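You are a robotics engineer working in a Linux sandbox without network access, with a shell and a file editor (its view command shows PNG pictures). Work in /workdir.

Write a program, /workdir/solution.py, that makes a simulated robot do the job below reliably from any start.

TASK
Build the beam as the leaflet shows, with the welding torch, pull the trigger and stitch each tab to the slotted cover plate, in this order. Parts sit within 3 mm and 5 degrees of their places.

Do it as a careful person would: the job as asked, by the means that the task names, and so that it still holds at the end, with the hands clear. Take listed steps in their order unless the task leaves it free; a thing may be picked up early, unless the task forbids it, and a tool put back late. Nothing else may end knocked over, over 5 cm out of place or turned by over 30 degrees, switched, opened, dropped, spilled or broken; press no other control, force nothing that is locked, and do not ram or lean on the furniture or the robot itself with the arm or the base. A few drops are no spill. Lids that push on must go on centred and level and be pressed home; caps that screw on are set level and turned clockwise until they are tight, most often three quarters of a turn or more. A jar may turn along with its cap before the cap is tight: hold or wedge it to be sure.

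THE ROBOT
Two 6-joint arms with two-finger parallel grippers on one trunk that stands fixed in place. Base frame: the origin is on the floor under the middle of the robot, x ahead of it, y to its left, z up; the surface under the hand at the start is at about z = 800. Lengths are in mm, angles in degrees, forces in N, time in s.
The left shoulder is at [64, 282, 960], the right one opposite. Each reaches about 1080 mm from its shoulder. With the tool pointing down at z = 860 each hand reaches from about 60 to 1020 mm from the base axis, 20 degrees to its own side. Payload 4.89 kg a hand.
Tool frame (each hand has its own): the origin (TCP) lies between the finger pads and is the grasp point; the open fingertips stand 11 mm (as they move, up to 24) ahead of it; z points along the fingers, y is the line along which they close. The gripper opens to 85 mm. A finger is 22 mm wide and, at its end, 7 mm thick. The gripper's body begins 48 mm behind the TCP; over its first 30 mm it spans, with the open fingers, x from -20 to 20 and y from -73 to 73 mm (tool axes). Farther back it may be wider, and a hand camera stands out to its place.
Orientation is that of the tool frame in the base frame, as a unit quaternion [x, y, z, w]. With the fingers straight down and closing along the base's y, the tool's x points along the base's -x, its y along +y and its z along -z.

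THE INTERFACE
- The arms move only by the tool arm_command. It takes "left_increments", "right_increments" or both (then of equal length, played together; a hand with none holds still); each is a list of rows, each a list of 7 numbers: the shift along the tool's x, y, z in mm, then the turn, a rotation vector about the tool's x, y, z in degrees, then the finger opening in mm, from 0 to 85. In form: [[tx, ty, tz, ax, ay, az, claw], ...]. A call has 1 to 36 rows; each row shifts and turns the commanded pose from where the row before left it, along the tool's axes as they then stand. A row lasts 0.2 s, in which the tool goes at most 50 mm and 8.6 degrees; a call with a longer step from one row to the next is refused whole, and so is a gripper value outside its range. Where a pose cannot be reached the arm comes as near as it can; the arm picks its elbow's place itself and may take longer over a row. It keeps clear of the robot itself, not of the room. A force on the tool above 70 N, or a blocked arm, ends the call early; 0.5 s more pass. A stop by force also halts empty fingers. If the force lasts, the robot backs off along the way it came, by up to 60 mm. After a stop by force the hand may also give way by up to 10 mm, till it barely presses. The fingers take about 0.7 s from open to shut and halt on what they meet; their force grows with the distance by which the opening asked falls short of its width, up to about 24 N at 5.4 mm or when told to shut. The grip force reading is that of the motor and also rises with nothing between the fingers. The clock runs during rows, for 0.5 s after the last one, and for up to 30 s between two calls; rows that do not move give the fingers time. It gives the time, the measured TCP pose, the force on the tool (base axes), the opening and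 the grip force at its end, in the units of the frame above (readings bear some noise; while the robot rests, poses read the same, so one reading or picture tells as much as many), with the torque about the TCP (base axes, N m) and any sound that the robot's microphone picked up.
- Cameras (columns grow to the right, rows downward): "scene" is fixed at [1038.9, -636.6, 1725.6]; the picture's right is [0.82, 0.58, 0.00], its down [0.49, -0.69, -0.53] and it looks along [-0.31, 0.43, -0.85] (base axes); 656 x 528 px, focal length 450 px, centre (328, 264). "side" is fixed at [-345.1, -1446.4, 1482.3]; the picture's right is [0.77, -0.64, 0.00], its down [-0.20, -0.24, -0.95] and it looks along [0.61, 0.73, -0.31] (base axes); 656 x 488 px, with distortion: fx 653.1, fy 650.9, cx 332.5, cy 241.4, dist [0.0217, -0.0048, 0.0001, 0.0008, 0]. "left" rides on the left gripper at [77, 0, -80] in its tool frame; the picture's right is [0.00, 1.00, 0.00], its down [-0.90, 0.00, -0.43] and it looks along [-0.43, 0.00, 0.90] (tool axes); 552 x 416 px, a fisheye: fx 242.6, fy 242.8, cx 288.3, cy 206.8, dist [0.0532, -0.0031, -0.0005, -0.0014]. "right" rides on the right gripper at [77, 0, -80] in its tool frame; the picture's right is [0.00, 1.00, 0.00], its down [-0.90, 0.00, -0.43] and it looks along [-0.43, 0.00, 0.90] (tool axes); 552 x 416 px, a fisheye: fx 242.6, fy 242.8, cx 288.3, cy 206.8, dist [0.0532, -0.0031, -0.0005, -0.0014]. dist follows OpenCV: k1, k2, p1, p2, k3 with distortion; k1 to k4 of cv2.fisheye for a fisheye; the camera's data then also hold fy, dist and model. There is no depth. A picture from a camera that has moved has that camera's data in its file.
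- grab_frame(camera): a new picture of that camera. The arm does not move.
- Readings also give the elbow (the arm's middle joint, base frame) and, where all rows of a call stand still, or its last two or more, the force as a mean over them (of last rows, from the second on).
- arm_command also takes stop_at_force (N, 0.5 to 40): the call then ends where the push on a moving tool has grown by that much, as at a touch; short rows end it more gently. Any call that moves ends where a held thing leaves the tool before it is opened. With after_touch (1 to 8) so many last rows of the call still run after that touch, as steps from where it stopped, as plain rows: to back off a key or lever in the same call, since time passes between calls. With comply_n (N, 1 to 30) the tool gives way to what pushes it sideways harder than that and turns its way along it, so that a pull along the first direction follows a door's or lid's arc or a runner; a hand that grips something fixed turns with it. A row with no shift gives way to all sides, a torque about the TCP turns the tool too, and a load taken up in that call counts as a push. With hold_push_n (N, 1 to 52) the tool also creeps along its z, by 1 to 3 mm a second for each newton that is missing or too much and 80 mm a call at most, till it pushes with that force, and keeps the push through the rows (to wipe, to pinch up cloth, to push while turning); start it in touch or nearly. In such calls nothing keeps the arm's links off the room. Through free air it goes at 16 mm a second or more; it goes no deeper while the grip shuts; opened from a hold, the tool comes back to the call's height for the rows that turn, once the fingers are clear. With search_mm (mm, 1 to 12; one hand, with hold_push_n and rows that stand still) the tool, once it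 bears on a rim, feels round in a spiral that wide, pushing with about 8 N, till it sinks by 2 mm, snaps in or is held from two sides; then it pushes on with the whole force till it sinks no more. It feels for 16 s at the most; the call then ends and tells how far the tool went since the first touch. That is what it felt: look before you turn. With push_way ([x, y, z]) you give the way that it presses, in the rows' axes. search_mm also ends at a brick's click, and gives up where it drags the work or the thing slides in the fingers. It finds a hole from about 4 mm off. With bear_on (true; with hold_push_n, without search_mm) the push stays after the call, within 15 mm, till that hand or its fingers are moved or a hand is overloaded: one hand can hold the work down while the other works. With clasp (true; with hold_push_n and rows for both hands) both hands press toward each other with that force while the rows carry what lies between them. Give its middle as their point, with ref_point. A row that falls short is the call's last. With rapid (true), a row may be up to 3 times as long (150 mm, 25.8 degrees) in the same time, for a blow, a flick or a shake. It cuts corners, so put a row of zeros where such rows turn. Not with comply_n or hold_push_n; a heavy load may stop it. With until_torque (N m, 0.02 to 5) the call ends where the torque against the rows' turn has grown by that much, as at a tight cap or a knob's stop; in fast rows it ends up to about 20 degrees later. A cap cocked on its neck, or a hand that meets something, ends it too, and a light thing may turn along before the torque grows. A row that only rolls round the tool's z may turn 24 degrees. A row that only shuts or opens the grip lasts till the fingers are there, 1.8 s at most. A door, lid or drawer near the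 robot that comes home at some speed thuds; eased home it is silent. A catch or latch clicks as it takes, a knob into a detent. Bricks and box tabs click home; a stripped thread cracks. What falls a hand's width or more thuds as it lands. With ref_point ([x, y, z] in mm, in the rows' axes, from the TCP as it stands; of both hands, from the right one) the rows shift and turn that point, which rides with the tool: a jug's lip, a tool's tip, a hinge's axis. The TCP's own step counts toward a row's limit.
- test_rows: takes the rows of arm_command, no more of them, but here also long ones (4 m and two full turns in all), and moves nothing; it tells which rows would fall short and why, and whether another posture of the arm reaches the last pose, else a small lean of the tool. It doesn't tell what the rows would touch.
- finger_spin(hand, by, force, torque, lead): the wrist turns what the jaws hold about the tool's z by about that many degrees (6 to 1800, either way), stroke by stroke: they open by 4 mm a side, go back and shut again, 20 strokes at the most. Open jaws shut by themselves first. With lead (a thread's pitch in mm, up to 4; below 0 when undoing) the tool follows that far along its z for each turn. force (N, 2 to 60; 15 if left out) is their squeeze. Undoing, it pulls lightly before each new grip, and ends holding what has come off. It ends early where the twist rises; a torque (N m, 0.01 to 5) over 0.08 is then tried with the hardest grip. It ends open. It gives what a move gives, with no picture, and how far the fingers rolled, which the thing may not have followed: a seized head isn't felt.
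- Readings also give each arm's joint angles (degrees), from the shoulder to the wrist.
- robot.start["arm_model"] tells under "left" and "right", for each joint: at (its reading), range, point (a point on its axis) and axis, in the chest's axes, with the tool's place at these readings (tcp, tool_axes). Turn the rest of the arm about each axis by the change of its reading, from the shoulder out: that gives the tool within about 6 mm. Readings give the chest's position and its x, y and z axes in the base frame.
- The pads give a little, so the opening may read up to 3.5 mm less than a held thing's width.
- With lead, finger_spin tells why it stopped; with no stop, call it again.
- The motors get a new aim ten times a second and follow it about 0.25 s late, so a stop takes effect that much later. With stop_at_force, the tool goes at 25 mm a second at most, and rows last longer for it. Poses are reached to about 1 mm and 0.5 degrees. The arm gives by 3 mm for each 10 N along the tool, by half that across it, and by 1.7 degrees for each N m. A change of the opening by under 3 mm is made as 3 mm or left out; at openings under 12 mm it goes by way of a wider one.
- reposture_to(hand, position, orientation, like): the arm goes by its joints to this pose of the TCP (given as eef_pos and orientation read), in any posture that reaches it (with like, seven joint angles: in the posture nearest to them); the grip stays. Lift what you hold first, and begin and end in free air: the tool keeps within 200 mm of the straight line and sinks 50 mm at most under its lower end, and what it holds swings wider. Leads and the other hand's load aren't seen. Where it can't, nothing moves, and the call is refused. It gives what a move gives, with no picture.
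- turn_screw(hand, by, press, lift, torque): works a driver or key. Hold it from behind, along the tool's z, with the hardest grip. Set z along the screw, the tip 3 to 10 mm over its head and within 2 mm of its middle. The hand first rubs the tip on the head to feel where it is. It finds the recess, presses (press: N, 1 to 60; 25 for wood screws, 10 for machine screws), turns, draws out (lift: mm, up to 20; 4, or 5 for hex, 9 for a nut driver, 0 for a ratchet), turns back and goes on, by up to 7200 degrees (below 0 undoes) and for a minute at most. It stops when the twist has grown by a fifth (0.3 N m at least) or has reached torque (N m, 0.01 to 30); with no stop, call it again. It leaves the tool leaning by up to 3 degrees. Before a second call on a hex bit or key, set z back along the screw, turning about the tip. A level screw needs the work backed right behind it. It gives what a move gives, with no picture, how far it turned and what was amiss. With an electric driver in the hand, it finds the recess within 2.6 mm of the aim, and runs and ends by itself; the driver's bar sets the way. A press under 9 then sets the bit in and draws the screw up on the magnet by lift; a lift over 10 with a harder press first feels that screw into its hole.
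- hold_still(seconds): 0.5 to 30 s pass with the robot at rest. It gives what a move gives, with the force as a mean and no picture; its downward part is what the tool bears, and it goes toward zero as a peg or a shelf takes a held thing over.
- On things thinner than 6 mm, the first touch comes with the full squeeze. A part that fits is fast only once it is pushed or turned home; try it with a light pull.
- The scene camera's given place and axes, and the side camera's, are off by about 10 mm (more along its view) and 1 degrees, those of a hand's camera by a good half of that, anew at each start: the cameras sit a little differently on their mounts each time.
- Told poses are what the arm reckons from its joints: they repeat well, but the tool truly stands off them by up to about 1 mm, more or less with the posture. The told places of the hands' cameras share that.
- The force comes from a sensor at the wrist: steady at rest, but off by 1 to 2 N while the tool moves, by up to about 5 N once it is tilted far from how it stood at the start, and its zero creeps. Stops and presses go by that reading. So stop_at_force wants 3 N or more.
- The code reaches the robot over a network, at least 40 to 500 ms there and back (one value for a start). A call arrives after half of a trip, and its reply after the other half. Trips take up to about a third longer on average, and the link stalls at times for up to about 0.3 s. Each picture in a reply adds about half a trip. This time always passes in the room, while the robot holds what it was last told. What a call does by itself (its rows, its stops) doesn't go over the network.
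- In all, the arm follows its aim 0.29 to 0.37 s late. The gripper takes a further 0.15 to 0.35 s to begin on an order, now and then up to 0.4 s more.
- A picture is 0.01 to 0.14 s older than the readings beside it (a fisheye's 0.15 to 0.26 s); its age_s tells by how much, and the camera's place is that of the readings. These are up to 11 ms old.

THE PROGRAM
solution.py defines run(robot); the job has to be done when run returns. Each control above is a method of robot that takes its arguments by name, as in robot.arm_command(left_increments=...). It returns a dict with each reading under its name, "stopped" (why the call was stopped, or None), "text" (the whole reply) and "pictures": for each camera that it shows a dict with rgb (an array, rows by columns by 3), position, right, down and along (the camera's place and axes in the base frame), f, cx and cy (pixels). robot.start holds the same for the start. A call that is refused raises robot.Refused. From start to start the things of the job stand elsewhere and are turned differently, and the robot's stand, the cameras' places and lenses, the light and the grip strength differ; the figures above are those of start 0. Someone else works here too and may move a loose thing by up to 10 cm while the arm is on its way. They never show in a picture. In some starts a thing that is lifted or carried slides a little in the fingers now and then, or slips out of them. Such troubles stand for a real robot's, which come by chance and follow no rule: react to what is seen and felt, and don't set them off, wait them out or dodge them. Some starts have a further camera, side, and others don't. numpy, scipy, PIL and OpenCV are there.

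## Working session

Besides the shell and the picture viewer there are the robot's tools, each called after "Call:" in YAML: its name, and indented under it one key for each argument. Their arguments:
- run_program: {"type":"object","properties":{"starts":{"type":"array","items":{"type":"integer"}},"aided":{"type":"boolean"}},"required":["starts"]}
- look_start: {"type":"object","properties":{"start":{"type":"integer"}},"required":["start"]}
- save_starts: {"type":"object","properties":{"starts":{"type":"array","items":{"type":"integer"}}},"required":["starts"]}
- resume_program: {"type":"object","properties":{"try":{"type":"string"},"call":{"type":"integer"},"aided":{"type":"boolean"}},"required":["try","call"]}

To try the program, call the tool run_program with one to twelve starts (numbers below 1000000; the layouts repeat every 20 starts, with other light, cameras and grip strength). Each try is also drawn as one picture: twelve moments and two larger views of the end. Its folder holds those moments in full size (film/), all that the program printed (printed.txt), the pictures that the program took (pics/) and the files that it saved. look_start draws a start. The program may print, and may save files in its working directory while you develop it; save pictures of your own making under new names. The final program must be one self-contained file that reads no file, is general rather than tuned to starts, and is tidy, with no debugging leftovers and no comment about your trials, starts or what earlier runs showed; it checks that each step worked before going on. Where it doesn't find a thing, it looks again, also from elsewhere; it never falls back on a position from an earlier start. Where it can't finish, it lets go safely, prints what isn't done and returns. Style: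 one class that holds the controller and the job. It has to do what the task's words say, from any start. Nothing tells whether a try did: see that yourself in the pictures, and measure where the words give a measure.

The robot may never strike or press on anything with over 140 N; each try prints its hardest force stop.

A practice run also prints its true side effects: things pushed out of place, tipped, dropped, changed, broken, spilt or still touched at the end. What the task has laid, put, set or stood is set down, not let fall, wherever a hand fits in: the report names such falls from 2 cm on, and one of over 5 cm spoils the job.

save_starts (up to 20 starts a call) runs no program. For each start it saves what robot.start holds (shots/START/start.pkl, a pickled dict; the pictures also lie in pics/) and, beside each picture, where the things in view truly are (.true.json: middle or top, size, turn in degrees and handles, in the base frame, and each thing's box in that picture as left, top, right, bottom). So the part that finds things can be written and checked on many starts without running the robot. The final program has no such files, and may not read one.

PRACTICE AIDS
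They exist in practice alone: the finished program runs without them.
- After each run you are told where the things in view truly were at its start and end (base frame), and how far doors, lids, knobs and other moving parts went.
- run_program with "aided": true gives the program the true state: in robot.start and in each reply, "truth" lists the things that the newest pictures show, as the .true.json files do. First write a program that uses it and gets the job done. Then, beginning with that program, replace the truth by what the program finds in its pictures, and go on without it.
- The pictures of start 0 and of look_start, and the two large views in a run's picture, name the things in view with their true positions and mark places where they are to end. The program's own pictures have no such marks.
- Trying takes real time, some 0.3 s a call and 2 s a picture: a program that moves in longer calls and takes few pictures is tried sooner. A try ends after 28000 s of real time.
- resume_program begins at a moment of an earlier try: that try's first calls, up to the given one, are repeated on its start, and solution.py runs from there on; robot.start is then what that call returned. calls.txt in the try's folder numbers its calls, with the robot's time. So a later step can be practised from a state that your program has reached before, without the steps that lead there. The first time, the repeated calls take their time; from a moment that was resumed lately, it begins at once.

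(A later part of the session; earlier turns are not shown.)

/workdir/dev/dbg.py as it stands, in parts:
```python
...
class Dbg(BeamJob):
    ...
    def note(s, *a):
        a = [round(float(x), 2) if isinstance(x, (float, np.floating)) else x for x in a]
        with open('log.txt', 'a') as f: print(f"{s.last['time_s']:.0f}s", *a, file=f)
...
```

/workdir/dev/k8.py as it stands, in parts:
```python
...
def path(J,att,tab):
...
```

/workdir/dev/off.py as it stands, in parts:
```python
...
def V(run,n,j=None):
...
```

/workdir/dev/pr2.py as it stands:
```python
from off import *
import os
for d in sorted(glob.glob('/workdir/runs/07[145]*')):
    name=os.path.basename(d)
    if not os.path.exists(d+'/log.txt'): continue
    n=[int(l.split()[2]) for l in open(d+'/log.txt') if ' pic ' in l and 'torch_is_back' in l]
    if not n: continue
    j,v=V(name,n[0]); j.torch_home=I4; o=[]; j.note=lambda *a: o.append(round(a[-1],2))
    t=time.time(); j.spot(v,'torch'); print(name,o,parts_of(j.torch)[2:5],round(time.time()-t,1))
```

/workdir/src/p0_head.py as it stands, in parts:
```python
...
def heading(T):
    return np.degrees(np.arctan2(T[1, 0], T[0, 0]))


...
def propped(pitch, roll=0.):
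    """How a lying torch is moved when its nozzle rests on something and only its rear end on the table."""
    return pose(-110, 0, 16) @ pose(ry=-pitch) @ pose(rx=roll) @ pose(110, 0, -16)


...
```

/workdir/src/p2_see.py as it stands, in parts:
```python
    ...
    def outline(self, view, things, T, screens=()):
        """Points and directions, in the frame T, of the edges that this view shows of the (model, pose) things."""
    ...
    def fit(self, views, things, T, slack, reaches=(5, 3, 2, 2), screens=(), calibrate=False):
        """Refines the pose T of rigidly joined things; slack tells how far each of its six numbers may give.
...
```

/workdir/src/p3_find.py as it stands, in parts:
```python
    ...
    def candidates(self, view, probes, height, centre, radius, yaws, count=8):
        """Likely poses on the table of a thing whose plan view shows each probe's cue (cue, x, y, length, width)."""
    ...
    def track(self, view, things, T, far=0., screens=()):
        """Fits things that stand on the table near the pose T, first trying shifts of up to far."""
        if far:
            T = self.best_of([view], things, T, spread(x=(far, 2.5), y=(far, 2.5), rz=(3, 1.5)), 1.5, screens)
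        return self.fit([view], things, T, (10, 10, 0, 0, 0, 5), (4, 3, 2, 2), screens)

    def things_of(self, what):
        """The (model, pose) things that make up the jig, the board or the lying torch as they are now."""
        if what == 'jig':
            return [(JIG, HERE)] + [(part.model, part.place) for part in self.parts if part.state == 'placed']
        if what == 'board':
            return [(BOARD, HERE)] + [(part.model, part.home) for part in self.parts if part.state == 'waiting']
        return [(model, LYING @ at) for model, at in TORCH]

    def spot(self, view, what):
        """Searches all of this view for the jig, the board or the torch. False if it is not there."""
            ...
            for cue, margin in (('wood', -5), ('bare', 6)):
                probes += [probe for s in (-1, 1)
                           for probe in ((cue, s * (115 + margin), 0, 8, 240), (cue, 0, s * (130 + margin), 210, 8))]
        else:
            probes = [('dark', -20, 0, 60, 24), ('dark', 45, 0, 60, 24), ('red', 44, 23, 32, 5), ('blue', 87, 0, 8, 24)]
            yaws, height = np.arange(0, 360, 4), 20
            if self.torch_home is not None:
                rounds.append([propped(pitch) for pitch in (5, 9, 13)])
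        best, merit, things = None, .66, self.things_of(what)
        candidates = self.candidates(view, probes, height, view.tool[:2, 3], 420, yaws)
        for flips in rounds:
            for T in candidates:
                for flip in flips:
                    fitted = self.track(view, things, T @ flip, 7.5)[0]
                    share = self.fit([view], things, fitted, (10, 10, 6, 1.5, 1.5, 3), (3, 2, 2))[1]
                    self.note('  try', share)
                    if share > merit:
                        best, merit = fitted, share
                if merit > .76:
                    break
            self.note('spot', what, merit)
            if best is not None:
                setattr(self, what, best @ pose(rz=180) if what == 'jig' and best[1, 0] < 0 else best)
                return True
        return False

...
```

View /workdir/pics/a.png

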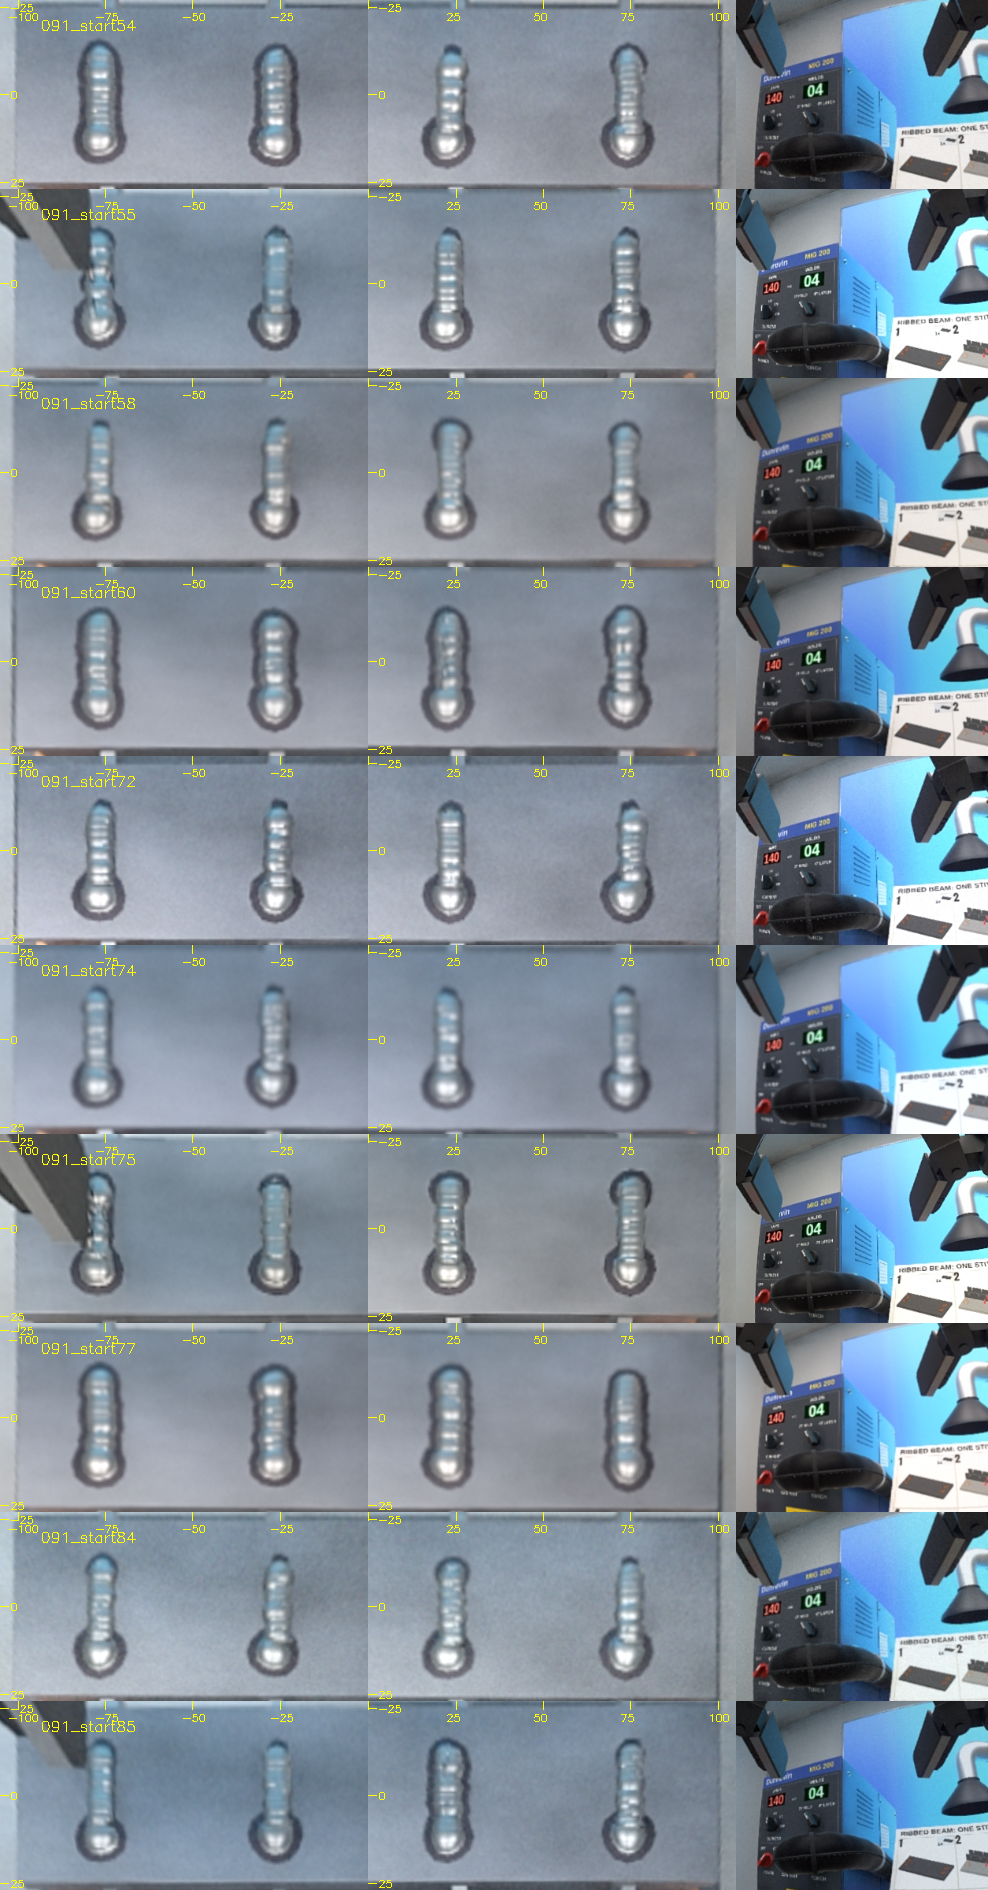

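```bash
cd /workdir && cat dev/sv.py dev/fin.py; for r in 091_start84 091_start74; do echo $r;  grep -E ' wire |MOVE|SHORT|regrip [0-9]|steepen' runs/$r/log.txt | grep -A100 -m1 'regrip [0-9]' | cut -c1-72 | sed 's/wire//g; s/  */ /g' | awk '{printf "%s | ", $0} END {print ""}' | cut -c1-1700; done
```

```text
# survey sheet: python sv.py RUN  -> all starts of that run
from off import *
import os
rows=[]
for d in sorted(glob.glob(f'/workdir/runs/{sys.argv[1]}*'), key=lambda p:int(p.split('start')[-1])):
    if len(sys.argv)>2 and d.split('start')[-1] not in sys.argv[2:]: continue
    name=os.path.basename(d); N=len(glob.glob(d+'/v*.pkl'))
    def W(n):
        import off
        g=off.glob.glob; off.glob.glob=lambda p:[d]
        try: return V(name,n)
        finally: off.glob.glob=g
    b=[]
    for n,r in ((N-2,(-105,0)),(N-1,(0,105))):
        j,v=W(n); b.append(rect(j,v,j.jig,r,(-27,27),3.5,57,step=25))
    j,v=W(N); p=np.ascontiguousarray(v.raw[::-1,::-1]); h=b[0].shape[0]
    p=p[60:300,120:440]; p=cv2.resize(p,(int(p.shape[1]*h/p.shape[0]),h))
    row=np.hstack(b+[p]); cv2.putText(row,name,(40,30),0,.5,(255,255,0),1); rows.append(row)
Image.fromarray(np.vstack(rows)).save('/workdir/pics/a.png')
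# bead sheet for runs of the final file: python fin.py RUN [starts]
import sys,glob,os,json,cv2,numpy as np
rows=[]
for d in sorted(glob.glob(f'/workdir/runs/{sys.argv[1]}*'), key=lambda p:int(p.split('start')[-1])):
    if len(sys.argv)>2 and d.split('start')[-1] not in sys.argv[2:]: continue
    fs=[f for f in sorted(glob.glob(d+'/pics/*.png'),key=lambda f:int(os.path.basename(f).split('_')[0])) if not os.path.basename(f).startswith('000')]
    calls=[l.split() for l in open(d+'/calls.txt') if l.strip()]
    grabs=[i for i,c in enumerate(calls) if c[-1]=='grab_frame']
    assert len(grabs)==len(fs),(len(grabs),len(fs))
    holds=[i for i,c in enumerate(calls) if c[-1]=='hold_still' and float(c[1])-float(calls[i-1][1])>3]
    tiles=[]
    for h in holds[:6]:
        k=next(n for n,g in enumerate(grabs) if g>h)
        a=cv2.imread(fs[k])[20:170,270:488]
        tiles.append(cv2.resize(a,(232,160),interpolation=cv2.INTER_CUBIC))
    while len(tiles)<5: tiles.append(np.zeros((160,232,3),np.uint8))
    e=cv2.imread(fs[-1])[100:260,370:530]
    row=np.hstack(tiles[:5]+[cv2.resize(e,(160,160))])
    cv2.putText(row,os.path.basename(d)+f' passes {len(holds)}',(5,150),0,.5,(0,255,255),1)
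    rows.append(row); print(os.path.basename(d),len(holds),open(d+'/printed.txt').read().strip()[-200:])
cv2.imwrite('/workdir/pics/a.png',np.vstack(rows))
091_start84
490s regrip 42.8 15.9 [-0.3, -0.2, -1.3] | 496s [ 0.68 -0.63 0.6 1.51 1.55 1.07] 0.91 elev 3.34 [-0.8, -1 | 500s [ 0.74 -0.68 0.77 1.51 0.99 1.14] 0.93 elev 17.9 [-4.4, 0. | 505s [ 0.72 -0.7 1.62 1.55 -3.23 1.17] 0.98 elev 28.51 [-7.3, 4 | 510s [ 0.7 -0.71 1.48 1.56 -5.1 1.31] 0.92 elev 39.76 [-9.1, 7 | 510s [ 0.7 -0.75 1.63 1.56 -4.97 1.34] 0.92 elev 39.87 [-9.1, 7 | 514s [ 0.75 -0.7 1.67 1.57 -5.43 1.27] 0.92 elev 39.78 [-9.5, 6 | 517s [ 0.75 -0.71 1.59 1.57 -5.39 1.22] 0.94 elev 39.73 [-9.6, 6 | 532s [ 0.76 -0.73 1.68 1.58 -6.63 1.25] 0.93 elev 38.68 [-8.9, 6 | 536s [ 0.81 -0.78 1.71 1.57 -6. 1.3 ] 0.96 elev 39.24 [-10.2,  | 539s [ 0.75 -0.78 1.62 1.58 -5.9 1.22] 0.93 elev 39.26 [-10.3,  | 554s [ 0.87 -0.77 2.1 1.58 -6.19 1.23] 0.94 elev 39.1 [-9.9, 6. | 558s [ 0.91 -0.76 1.78 1.57 -5.65 1.35] 0.93 elev 39.54 [-10.4,  | 561s [ 0.89 -0.73 1.9 1.57 -5.35 1.32] 0.94 elev 39.77 [-10.0,  | 576s [ 2.08 -0.78 5.15 1.57 -7.43 1.48] 0.82 elev 37.81 [-9.6, 5 | 581s [ 2.05 -0.95 6.15 1.54 -6.19 1.75] 0.83 elev 38.83 [-10.5,  | 586s [ 2.88 -0.79 8.31 1.56 -7.88 1.79] 0.87 elev 37.28 [-9.0, 5 | 586s steepen 3.72 | 590s [ 2.88 -0.75 8.25 1.58 -8.25 1.61] 0.9 elev 40.67 [-8.8, 5. | 605s [ 2.94 -0.75 8.54 1.57 -8.59 1.77] 0.92 elev 40.4 [-9.8, 6. | 625s [ 3.02 -1. 8.82 1.68 -0.08 -0.83] 0.91 elev -13.6 [-0.2, - | 633s [ 3.13 -1.01 9.39 -0.32 0.62 -1.02] 0.92 elev -12.97 [-0.5,  | 647s regrip 35.5 33.7 [0.2, 0.0, -1.4] | 
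091_start74
598s regrip 40.3 29.9 [0.4, 0.4, 0.4] | 604s [ 0.26 -0.93 -1.82 13.42 -6.14 2.35] 0.9 elev -4.47 [-0.1, 0. | 609s [ 0.21 -0.92 -1.44 13.43 -6.15 2.29] 0.9 elev 10.75 [-2.4, 0. | 613s [ 0.19 -0.72 -1.11 13.44 -7.1 2.36] 0.84 elev 24.55 [-4.8, 4 | 618s [ 0.2 -0.88 -0.55 13.42 -7.18 2.61] 0.86 elev 37.77 [-6.8, 6 | 618s [ 0.21 -0.81 -0.53 13.43 -7.2 2.53] 0.84 elev 37.78 [-6.8, 6 | 623s [ 0.21 -0.81 -0.83 13.44 -7.67 2.52] 0.89 elev 37.48 [-7.6, 7 | 626s [ 0.2 -0.79 -0.94 13.44 -7.8 2.46] 0.9 elev 37.29 [-7.0, 6. | 626s steepen 3.71 | 630s [ 0.16 -0.77 -0.81 13.44 -7.9 2.57] 0.91 elev 40.9 [-7.9, 7. | 644s [ 0.2 -0.85 -0.49 13.43 -7.96 2.67] 0.92 elev 40.8 [-7.3, 9. | 647s [ 0.21 -0.88 -0.29 13.43 -7.5 2.63] 0.92 elev 41.14 [-7.4, 7 | 650s [ 0.17 -0.84 -0.34 13.44 -7.75 2.54] 0.92 elev 41.07 [-7.9, 6 | 665s [ 0.22 -0.84 0.09 13.43 -7.65 2.65] 0.92 elev 41.0 [-7.7, 6. | 668s [ 0.24 -0.79 0.01 13.43 -7.68 2.66] 0.92 elev 40.93 [-7.9, 8 | 671s [ 0.19 -0.71 0.16 13.44 -7.5 2.47] 0.91 elev 41.14 [-8.0, 7 | 685s [ 0.21 -0.85 0.5 13.43 -7.74 2.63] 0.9 elev 40.89 [-7.9, 8. | 689s [ 0.26 -0.88 0.75 13.42 -7.22 2.69] 0.89 elev 41.31 [-9.1, 9 | 692s [ 0.27 -0.68 0.5 13.44 -7.32 2.41] 0.83 elev 41.23 [-8.1, 8 | 707s [ 0.35 -0.79 1.09 13.42 -7.09 2.55] 0.94 elev 41.39 [-9.1, 8 | 726s [ 0.66 -0.91 -0.42 13.6 -0.1 -0.92] 0.91 elev -13.71 [-0.3,  | 734s [ 0.74 -0.84 -0.39 1.7 0.05 -1.29] 0.93 elev -13.72 [-0.6,  | 747s regrip 35.7 29.7 [1.6, 1.6, -1.4] | 
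```

```bash
cd /workdir/dev && timeout 550 python pr2.py 2>&1 | tail -32 | cut -c1-150; grep -E 'pic .*find|spot|fallen' ../runs/086_start99/log.txt | head -20
```

```text
071_start53 [0.81, 0.81] [800.   0.   0.] 6.8
071_start54 [0.72, 0.24, 0.34, 0.0, 0.38, 0.33, 0.33, 0.0, 0.72] [800.   0.   0.] 7.1
071_start55 [0.78, 0.78] [800.   0.   0.] 7.2
071_start56 [0.72, 0.39, 0.23, 0.0, 0.3, 0.0, 0.0, 0.41, 0.72] [800.   0.   0.] 6.9
071_start57 [0.75, 0.3, 0.37, 0.0, 0.0, 0.37, 0.0, 0.4, 0.75] [800.   0.   0.] 7.0
071_start58 [0.93, 0.93] [800.   0.   0.] 6.7
071_start59 [0.83, 0.83] [800.   0.   0.] 6.9
071_start60 [0.89, 0.89] [800.   0.   0.] 6.8
074_start71 [0.75, 0.25, 0.38, 0.0, 0.41, 0.0, 0.23, 0.23, 0.75] [800.   0.   0.] 7.1
074_start72 [0.78, 0.78] [800.   0.   0.] 6.7
074_start73 [0.96, 0.96] [800.   0.   0.] 6.7
074_start74 [0.9, 0.9] [800.   0.   0.] 6.6
074_start75 [0.8, 0.8] [800.   0.   0.] 7.5
074_start76 [0.76, 0.32, 0.41, 0.0, 0.36, 0.32, 0.36, 0.0, 0.76] [800.   0.   0.] 6.9
074_start77 [0.79, 0.79] [800.   0.   0.] 6.7
074_start78 [0.81, 0.81] [800.   0.   0.] 6.7
074_start79 [0.75, 0.28, 0.4, 0.28, 0.29, 0.64, 0.28, 0.48, 0.75] [800.   0.   0.] 7.6
074_start80 [0.89, 0.89] [800.   0.   0.] 7.2
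074_start81 [0.78, 0.78] [800.   0.   0.] 6.6
074_start82 [0.81, 0.81] [800.   0.   0.] 6.9
075_start80 [0.85, 0.85] [800.   0.   0.] 6.9
075_start84 [0.75, 0.33, 0.25, 0.0, 0.23, 0.0, 0.35, 0.0, 0.75] [800.   0.   0.] 7.2
075_start85 [0.77, 0.77] [800.   0.   0.] 7.0
075_start92 [0.8, 0.8] [800.   0.   0.] 7.4
075_start95 [0.86, 0.86] [800.   0.   0.] 7.6
534s pic 1 right find_torch find look_from
534s spot torch 0.97
548s pic 2 right find_torch look_at look_from
550s pic 3 right find_torch look_at look_from
554s pic 4 right find_torch look_at look_from
554s fallen [ 0.79 -0.01 14.95  4.97 -8.51  0.56] 0.89 [ 659.3  -298.83  839.13]
798s pic 27 right find_torch find look_from
798s spot torch 0.84
812s pic 28 right find_torch look_at look_from
814s pic 29 right find_torch look_at look_from
817s pic 30 right find_torch look_at look_from
817s fallen [ 0.47 -0.22  0.54 -1.83  0.31 -0.93] 0.81 [ 760.08 -317.22  815.45]
1000s pic 49 right find_torch find look_from
1000s spot torch 0.8
1014s pic 50 right find_torch look_at look_from
1016s pic 51 right find_torch look_at look_from
1019s pic 52 right find_torch look_at look_from
1019s fallen [-2.47  0.58  3.33  6.95 -2.88  0.93] 0.69 [ 678.81 -207.13  824.08]
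1178s pic 66 right find_torch find look_from
1178s spot torch 0.77
```

```bash
cd /workdir && cat src/p2_see.py | sed -n 60,200p
```

```text
            rays = apply(back, points) - eye
            rays = np.where(np.abs(rays) < 1e-9, 1e-9, rays)
            hits = (boxes[None] - eye[:, None]) / rays[:, None, :, None]
            enter, leave = hits.min(3).max(2), hits.max(3).min(2)
            clear &= ~((enter < leave) & (enter < 1) & (leave > 0)).any(1)
        return clear

    @staticmethod
    def round_edges(model, eye):
        """The near halves of a lathed model's rings, and its silhouette, as seen from eye."""
        near = (unit(eye - model.points) * model.outward).sum(1) > .2
        edges = [(model.points[near], model.ways[near], model.outward[near])]
        x, radius, slope = model.flanks.T[..., None]
        axis, toward = vec(1, 0, 0), unit(eye * (0, 1, 1))
        lean = np.clip((radius + slope * (eye[0] - x)) / np.hypot(eye[1], eye[2]), -1, 1)
        for side in (-1, 1):
            out = lean * toward + side * np.sqrt(1 - lean ** 2) * np.cross(axis, toward)
            edges.append((x * axis + radius * out, axis + slope * out, out))
        return [np.concatenate(column) for column in zip(*edges)]

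    def outline(self, view, things, T, screens=()):
        """Points and directions, in the frame T, of the edges that this view shows of the (model, pose) things."""
        screens = [*screens, *[(model.boxes, T @ at) for model, at in things]]
        points, ways = [], []
        for model, at in things:
            p, way, out = model.points, model.ways, model.outward
            if model.flanks is not None:
                p, way, out = self.round_edges(model, apply(inv(T @ at), self.camera(view)[:3, 3]))
            shown = self.in_sight(view, apply(T @ at, p + .05 * out), screens)
            points.append(apply(at, p[shown]))
            ways.append(way[shown] @ at[:3, :3].T)
        return np.concatenate(points), np.concatenate(ways)

    def across(self, view, points, ways, T):
        """Pixels of edge points, and the direction across each edge in the picture."""
        pixels = self.project(view, apply(T, points))
        along = unit(self.project(view, apply(T, points + .5 * ways)) - pixels)
        return pixels, along[:, ::-1] * (1, -1)

    @staticmethod
    def sample(image, pixels):
        pixels = pixels.astype(np.float32)
        return cv2.remap(image, pixels[..., 0], pixels[..., 1], cv2.INTER_LINEAR, borderMode=cv2.BORDER_REPLICATE)

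    def nearest_edges(self, view, pixels, normals, reach):
        """How far along its normal the picture's edge lies from each pixel, and how strong it is."""
        steps = np.arange(-reach - 1.5, reach + 1.6, .5)
        lines = pixels[:, None] + steps[:, None] * normals[:, None]
        along = (normals[:, ::-1] * (-1, 1))[:, None]
        profile = np.mean([self.sample(view.rgb, lines + k * along) for k in (-2, -1, 0, 1, 2)], axis=0)
        slope = np.linalg.norm(profile[:, 3:] - profile[:, :-3], axis=2)
        before, here, after = slope[:, :-2], slope[:, 1:-1], slope[:, 2:]
        steps = -reach - .25 + .5 * np.arange(here.shape[1])
        merit = np.where((here >= before) & (here > after), np.sqrt(here) * np.exp(-(steps / reach) ** 2), 0)
        best = np.arange(len(pixels)), merit.argmax(1)
        bend = np.minimum(before[best] - 2 * here[best] + after[best], -1e-6)
        offset = steps[best[1]] + .25 * np.clip((before[best] - after[best]) / bend, -1, 1)
        return offset, np.where(merit[best] > 0, here[best], 0)

    def fit(self, views, things, T, slack, reaches=(5, 3, 2, 2), screens=(), calibrate=False):
        """Refines the pose T of rigidly joined things; slack tells how far each of its six numbers may give.

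        With calibrate, the mount of the views' camera is refined too. Returns the pose and the share of the
        expected edges that the pictures confirm.
        """
        slack = vec(*slack, *([8, 8, 8, 1, 1, 1] if calibrate else [0] * 6))
        free, change, hand = slack > 0, np.zeros(12), views[0].hand
        start, mount = T, self.mount[hand]
        share = 0.
        for reach in reaches:
            matches = []
            for view in views:
                points, ways = self.outline(view, things, T, screens)
                if len(points):
                    pixels, normals = self.across(view, points, ways, T)
                    offset, strength = self.nearest_edges(view, pixels, normals, reach)
                    matches.append((view, points, normals, (pixels * normals).sum(1) + offset,
                                    np.clip((strength - .025) / .08, 0, 1)))
            if not matches:
                return T, 0.

            def misses(x):
                change[free] = x
                moved, mounted = start @ pose(*change[:6]), mount @ pose(*change[6:])
                return np.concatenate([
                    (self.project(v, apply(moved, p), v.told @ mounted if calibrate else None) * n).sum(1) - edge
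                    for v, p, n, edge, _ in matches])

            weight = np.concatenate([m[4] for m in matches])
            x = change[free].copy()
            for _ in range(4):
                miss = misses(x)
                slopes = np.array([(misses(x + .01 * e) - miss) / .01 for e in np.eye(len(x))]).T
                trust = weight / (1 + (miss / (.3 * reach)) ** 2) ** 2
                stiffness = np.diag(2 / slack[free] ** 2)
                x = x - np.linalg.solve(slopes.T @ (trust[:, None] * slopes) + stiffness,
                                        slopes.T @ (trust * miss) + stiffness @ x)
            share = float(np.mean((np.abs(misses(x)) < 1) & (weight > .15)))
            T = start @ pose(*change[:6])
            if calibrate:
                self.mount[hand] = mount @ pose(*change[6:])
        return T, share

    def ranked(self, views, things, T, changes, blur=1., screens=(), count=1):
        """Of the poses T @ change, so many distinct ones whose edges lie best on those of the pictures."""
        changes = np.asarray(changes, float)
        poses = np.tile(HERE, (len(changes), 1, 1))
        poses[:, :3, :3] = Rotation.from_rotvec(changes[:, 3:], degrees=True).as_matrix()
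        poses[:, :3, 3] = changes[:, :3]
        poses, score, marks = T @ poses, np.zeros(len(changes)), [np.zeros((len(changes), 1, 2))]
        for view in views:
            points, ways = self.outline(view, things, T, screens)
            if not len(points):
                continue
            keep = np.linspace(0, len(points) - 1, min(len(points), 300)).astype(int)
            points, normals = points[keep], self.across(view, points[keep], ways[keep], T)[1]
            soft = cv2.GaussianBlur(view.rgb, (0, 0), blur)
            pixels = self.project(view, points @ poses[:, :3, :3].transpose(0, 2, 1) + poses[:, None, :3, 3])
            step = self.sample(soft, pixels + blur * normals) - self.sample(soft, pixels - blur * normals)
            score += (np.tanh(np.linalg.norm(step, axis=2) / .2) * self.in_picture(view, pixels)).sum(1)
            marks.append(pixels[:, ::10])
        marks, best = np.concatenate(marks, 1), []
        while len(best) < count and score.max() >= 0:
            best.append(poses[score.argmax()])
            score[np.linalg.norm(marks - marks[score.argmax()], axis=2).max(1) < 5 * blur] = -1
        return best

    def best_of(self, *arguments):
        return self.ranked(*arguments)[0]

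    def lock_on(self, views, things, T, changes, blur, slack):
        """Fits things from the pose T and then from the likeliest changes of it, till a fit is convincing."""
        best = self.fit(views, things, T, slack, (5, 4, 3, 2, 2))
        if best[1] < .85:
            for start in self.ranked(views, things, T, changes, blur, count=30):
                best = max(best, self.fit(views, things, start, slack, (5, 4, 3, 2, 2)), key=lambda fit: fit[1])
                if best[1] > .85:
                    break
        return best[0]
```

```bash
cd /workdir/dev && cat > pr3.py <<'E'
from off import *
import os
from multiprocessing import Pool
def one(d):
    name=os.path.basename(d)
    if not os.path.exists(d+'/log.txt'): return []
    n=[int(l.split()[2]) for l in open(d+'/log.txt') if ' pic ' in l and ('torch_is_back' in l or 'find_torch find' in l)]
    out=[]
    for k in n[:3]:
        j,v=V(name,k); j.note=lambda *a: None; things=j.things_of('torch')
        probes = [('dark', -20, 0, 60, 24), ('dark', 45, 0, 60, 24), ('red', 44, 23, 32, 5), ('blue', 87, 0, 8, 24)]
        C=j.candidates(v,probes,20,v.tool[:2,3],420,np.arange(0,360,4)); r=[]
        for i,T in enumerate(C):
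            for p in (0,5,9,13):
                f=j.track(v,things,T@propped(p),7.5)[0]; G,s=j.fit([v],things,f,(10,10,6,1.5,1.5,3),(3,2,2))
                if s>.55: r.append(f'c{i} p{p} {s:.2f} n{len(j.outline(v,things,G,())[0])} {G[:2,3].round()} h{heading(G):.0f}')
        out.append(f'{name} {k}: '+' | '.join(r))
    return out
if __name__=='__main__':
    with Pool(4) as P:
        for o in P.imap(one,sorted(glob.glob('/workdir/runs/074*')+glob.glob('/workdir/runs/086*')+glob.glob('/workdir/runs/088*')+glob.glob('/workdir/runs/091*'))):
            for l in o: print(l,flush=True)
E
nproc; OMP_NUM_THREADS=1 timeout 560 python pr3.py | cut -c1-330
```

```text
2
074_start71 71: c0 p0 0.75 n227 [ 831. -363.] h89 | c0 p5 0.67 n223 [ 828. -362.] h89
074_start72 81: c0 p0 0.78 n212 [ 881. -262.] h89 | c0 p5 0.67 n210 [ 877. -260.] h90
074_start73 71: c0 p0 0.96 n222 [ 781. -362.] h89 | c0 p5 0.66 n218 [ 780. -362.] h89
074_start74 72: c0 p0 0.90 n226 [ 831. -411.] h89 | c0 p5 0.64 n227 [ 829. -410.] h90 | c4 p13 0.75 n14 [1242. -692.] h112
074_start75 85: c0 p0 0.80 n213 [ 932. -414.] h89 | c0 p5 0.58 n205 [ 926. -411.] h91 | c3 p9 0.67 n94 [1083. -257.] h-144
074_start76 72: c0 p0 0.76 n227 [ 832. -313.] h89 | c0 p5 0.66 n222 [ 829. -312.] h89 | c4 p5 0.68 n44 [1276.  -24.] h-101 | c4 p9 0.77 n13 [1281.  -13.] h-106 | c5 p13 0.70 n44 [1246. -613.] h93
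074_start77 83: c0 p0 0.79 n223 [ 781. -312.] h90 | c0 p5 0.62 n218 [ 780. -311.] h89 | c5 p0 0.57 n28 [1266.  -42.] h-96 | c5 p5 0.75 n16 [1254.  -24.] h-102
074_start78 72: c0 p0 0.81 n225 [ 780. -411.] h90 | c0 p5 0.67 n218 [ 778. -410.] h90 | c3 p0 0.66 n44 [1263. -114.] h-97 | c3 p5 0.64 n25 [1252. -125.] h-103 | c5 p5 0.67 n52 [1256. -724.] h102 | c5 p9 0.55 n67 [1232. -706.] h102 | c7 p5 0.67 n52 [1257. -724.] h103 | c7 p9 0.56 n52 [1264. -713.] h98
074_start79 73: c0 p0 0.75 n225 [ 782. -362.] h90 | c0 p5 0.69 n218 [ 780. -362.] h89 | c5 p0 0.64 n41 [1217. -119.] h-96
074_start80 104: c0 p0 0.89 n225 [ 831. -463.] h88 | c0 p5 0.62 n222 [ 829. -462.] h89 | c4 p13 0.73 n22 [1249. -790.] h96 | c6 p13 0.73 n22 [1229. -797.] h92
074_start81 71: c0 p0 0.78 n225 [ 780. -362.] h90 | c0 p5 0.60 n217 [ 779. -362.] h91 | c6 p0 0.61 n58 [1226. -707.] h97
074_start82 78: c0 p0 0.81 n223 [ 781. -412.] h90 | c0 p5 0.59 n217 [ 779. -412.] h91 | c5 p9 0.56 n54 [1190. -720.] h105 | c5 p13 0.73 n37 [1184. -711.] h104
086_start99 1: c0 p0 0.64 n211 [ 687. -321.] h102 | c0 p5 0.81 n199 [ 688. -336.] h101 | c0 p9 0.97 n181 [ 688. -336.] h100 | c0 p13 0.88 n167 [ 688. -335.] h101 | c1 p0 0.63 n227 [ 679. -333.] h92
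086_start99 27: c0 p0 0.84 n225 [ 781. -363.] h88 | c0 p5 0.60 n218 [ 779. -363.] h89 | c3 p0 0.62 n60 [1231. -704.] h98 | c3 p9 0.68 n19 [1233. -708.] h93
086_start99 49: c0 p0 0.80 n222 [ 701. -249.] h91 | c0 p5 0.79 n201 [ 702. -252.] h91 | c0 p9 0.62 n184 [ 702. -258.] h90
088_start99 1: c0 p0 0.82 n225 [ 783. -363.] h89 | c0 p5 0.57 n218 [ 781. -361.] h91
088_start99 19: c0 p0 0.71 n222 [ 700. -250.] h89 | c0 p5 0.79 n196 [ 701. -253.] h91 | c0 p9 0.63 n177 [ 700. -250.] h91
088_start99 36: c0 p0 0.81 n218 [ 756. -263.] h85 | c0 p5 0.73 n212 [ 752. -261.] h86 | c0 p9 0.62 n220 [ 751. -262.] h87 | c5 p9 0.87 n15 [1116. -666.] h84
091_start54 43: c0 p0 0.63 n208 [ 830. -410.] h86 | c0 p5 0.58 n213 [ 824. -411.] h87 | c1 p5 0.59 n210 [ 831. -407.] h96 | c4 p5 0.72 n95 [ 959. -131.] h-133 | c7 p9 0.57 n95 [ 978. -160.] h-146
091_start54 44: c0 p0 0.91 n194 [ 834. -413.] h89 | c0 p5 0.55 n197 [ 823. -414.] h87 | c1 p5 0.56 n209 [ 828. -413.] h97 | c4 p0 0.60 n129 [ 885. -251.] h-114
091_start54 76: c0 p0 0.76 n225 [ 834. -413.] h90 | c0 p5 0.66 n222 [ 831. -413.] h89 | c3 p9 0.58 n62 [1213. -742.] h92
091_start55 43: c0 p0 0.95 n98 [ 929. -413.] h87 | c0 p5 0.91 n97 [ 921. -411.] h90 | c1 p0 0.94 n95 [ 930. -413.] h88 | c1 p5 0.91 n93 [ 922. -411.] h92 | c1 p9 0.67 n91 [ 927. -409.] h94 | c1 p13 0.74 n95 [ 918. -406.] h97 | c2 p0 0.58 n92 [ 915. -419.] h67 | c2 p5 0.64 n101 [ 901. -411.] h68 | c2 p9 0.59 n100 [ 901. -411.] h7
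091_start55 75: c0 p0 0.80 n213 [ 930. -412.] h90 | c0 p5 0.74 n210 [ 925. -412.] h90 | c0 p9 0.61 n206 [ 920. -412.] h91 | c4 p0 0.59 n103 [1073. -211.] h-132 | c4 p5 0.58 n95 [1070. -212.] h-136 | c6 p5 0.56 n45 [1238. -686.] h110
091_start58 51: c0 p0 0.91 n207 [ 782. -413.] h88 | c0 p5 0.63 n213 [ 776. -411.] h87
091_start58 83: c0 p0 0.78 n225 [ 781. -412.] h89 | c0 p5 0.63 n219 [ 779. -412.] h89 | c3 p5 0.65 n52 [1246. -730.] h99 | c3 p13 0.64 n58 [1226. -707.] h97 | c5 p5 0.56 n55 [1255.  -90.] h-102 | c7 p5 0.63 n51 [1255. -726.] h103
091_start60 43: c0 p0 0.83 n142 [ 834. -463.] h89 | c0 p5 0.67 n165 [ 827. -471.] h93
091_start60 75: c0 p0 0.75 n223 [ 831. -463.] h90 | c0 p5 0.62 n223 [ 829. -462.] h90
091_start72 58: c0 p0 0.88 n187 [ 884. -261.] h89 | c0 p5 0.67 n181 [ 876. -263.] h91
091_start72 90: c0 p0 0.77 n211 [ 881. -262.] h89 | c0 p5 0.64 n210 [ 878. -262.] h90 | c5 p5 0.60 n48 [1269. -625.] h96
091_start74 49: c0 p0 0.63 n201 [ 830. -408.] h86 | c0 p5 0.58 n202 [ 823. -411.] h87 | c1 p5 0.59 n210 [ 830. -407.] h96 | c4 p0 0.55 n92 [955. -98.] h-126 | c4 p5 0.71 n95 [ 945. -112.] h-130
091_start74 50: c0 p0 0.90 n182 [ 834. -412.] h89 | c0 p5 0.71 n190 [ 827. -412.] h90 | c1 p13 0.56 n124 [ 808. -416.] h76
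091_start74 83: c0 p0 0.72 n225 [ 832. -412.] h90 | c0 p5 0.65 n226 [ 830. -411.] h90 | c4 p13 0.64 n13 [1242. -692.] h112
091_start75 60: c0 p0 0.86 n130 [ 929. -414.] h86 | c0 p5 0.77 n142 [ 920. -411.] h88 | c0 p9 0.57 n119 [ 916. -410.] h87 | c1 p5 0.62 n157 [ 925. -406.] h97 | c2 p5 0.57 n116 [ 903. -412.] h72 | c2 p9 0.55 n116 [ 907. -412.] h74 | c6 p9 0.56 n18 [1018. -145.] h-104 | c7 p5 0.56 n49 [1033. -151.] h-121
091_start75 93: c0 p0 0.85 n213 [ 932. -413.] h89 | c0 p5 0.66 n206 [ 926. -414.] h90
091_start77 43: c0 p0 0.81 n212 [ 783. -312.] h89 | c0 p5 0.63 n213 [ 779. -312.] h91
091_start77 76: c0 p0 0.77 n223 [ 782. -313.] h89
091_start84 43: c0 p0 0.88 n194 [ 885. -313.] h88 | c0 p5 0.65 n201 [ 877. -313.] h91 | c0 p9 0.55 n191 [ 876. -302.] h85
091_start84 76: c0 p0 0.77 n212 [ 883. -313.] h90 | c0 p5 0.60 n210 [ 879. -313.] h90
091_start85 51: c0 p0 0.87 n132 [ 885. -462.] h91 | c0 p5 0.78 n130 [ 875. -459.] h92 | c0 p9 0.62 n111 [ 875. -466.] h94 | c1 p0 0.96 n108 [ 879. -464.] h85 | c1 p5 0.84 n112 [ 871. -460.] h88 | c1 p9 0.65 n91 [ 866. -459.] h84 | c3 p0 0.73 n91 [ 862. -461.] h65 | c3 p5 0.61 n89 [ 860. -461.] h69 | c3 p9 0.68 n85 [ 847. -457.] 
091_start85 83: c0 p0 0.77 n213 [ 881. -462.] h89 | c0 p5 0.78 n214 [ 878. -461.] h90
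```

```bash
cd /workdir && python - <<'E'
s=open('src/p3_find.py').read()
s=s.replace("best, merit, things = None, .66, self.things_of(what)","best, merit, things = None, .63, self.things_of(what)")
s=s.replace("""(3, 2, 2))[1]
                    self.note('  try', share)
""","""(3, 2, 2))[1]
                    share -= 10 / (len(self.outline(view, things, fitted)[0]) + 1)  # few edges in view prove little
                    self.note('  try', share)
""")
s=s.replace("                if merit > .76:","                if merit > .73:")
open('src/p3_find.py','w').write(s)
E
cd dev; cat > pr4.py <<'E'
from off import *
import os
from multiprocessing import Pool
def one(d):
    name=os.path.basename(d); out=[]
    if not os.path.exists(d+'/log.txt'): return name
    k=None
    for l in open(d+'/log.txt'):
        w=l.split()
        if w[1:2]==['pic']: k=int(w[2])
        if w[1:2]==['spot'] and w[2]!='torch':
            j,v=V(name,k); o=[]; j.note=lambda *a: o.append(round(a[-1],2)); j.torch_home=None
            j.spot(v,w[2]); out.append(f'{w[2]} {w[3]}>{o[-1]} ({max([x for x in sorted(o[:-1])[:-1]] or [0])})')
    return name+' '+' | '.join(out)
if __name__=='__main__':
    with Pool(2) as P:
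        for o in P.imap(one,sorted(glob.glob('/workdir/runs/074*')+glob.glob('/workdir/runs/071*')+glob.glob('/workdir/runs/069*'))): print(o,flush=True)
E
OMP_NUM_THREADS=1 timeout 560 python pr4.py | cut -c1-250
```

```text
069_start45 jig 0.84>0.81 (0) | board 0.81>0.8 (0.55)
069_start46 jig 0.96>0.93 (0) | board 0.87>0.86 (0.47)
069_start47 jig 0.91>0.88 (0) | board 0.81>0.8 (0.45)
069_start48 jig 0.95>0.92 (0.32) | board 0.87>0.87 (0.5)
069_start49 jig 0.66>0.63 (0.58) | jig 0.68>0.65 (0.57) | board 0.88>0.87 (0.51)
069_start50 jig 0.97>0.94 (0) | board 0.87>0.86 (0.5)
069_start51 jig 0.88>0.86 (0) | board 0.87>0.87 (0.53)
069_start52 jig 0.85>0.83 (0) | board 0.87>0.87 (0.38)
071_start53 jig 0.94>0.91 (0.33) | board 0.83>0.83 (0.51)
071_start54 jig 0.91>0.88 (0) | board 0.84>0.83 (0.55)
071_start55 jig 0.92>0.89 (0) | board 0.85>0.84 (0.51)
071_start56 jig 0.91>0.89 (0) | board 0.9>0.9 (0.52)
071_start57 jig 0.95>0.92 (0) | board 0.91>0.9 (0.53)
071_start58 jig 0.97>0.94 (0) | board 0.81>0.8 (0.62)
071_start59 jig 0.96>0.93 (0.29) | board 0.9>0.9 (0.51)
071_start60 jig 0.95>0.93 (0) | board 0.81>0.8 (0.52)
074_start71 jig 0.87>0.85 (0) | board 0.87>0.87 (0.57)
074_start72 jig 0.89>0.87 (0) | board 0.9>0.89 (0.53)
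074_start73 jig 0.95>0.92 (0) | board 0.8>0.8 (0.5)
074_start74 jig 0.88>0.86 (0) | board 0.78>0.77 (0.6)
074_start75 jig 0.84>0.81 (0) | board 0.85>0.85 (0.56)
074_start76 jig 0.94>0.92 (0) | board 0.89>0.88 (0.54)
074_start77 jig 0.95>0.92 (0) | board 0.87>0.86 (0.48)
074_start78 jig 0.94>0.91 (0.37) | board 0.66>0.63 (0.61) | board 0.85>0.85 (0.48)
074_start79 jig 0.94>0.91 (0.28) | board 0.92>0.91 (0.57)
074_start80 jig 0.97>0.94 (0) | board 0.76>0.75 (0.52)
074_start81 jig 0.94>0.91 (0) | board 0.9>0.9 (0.58)
074_start82 jig 0.95>0.92 (0.25) | board 0.82>0.82 (0.54)
```

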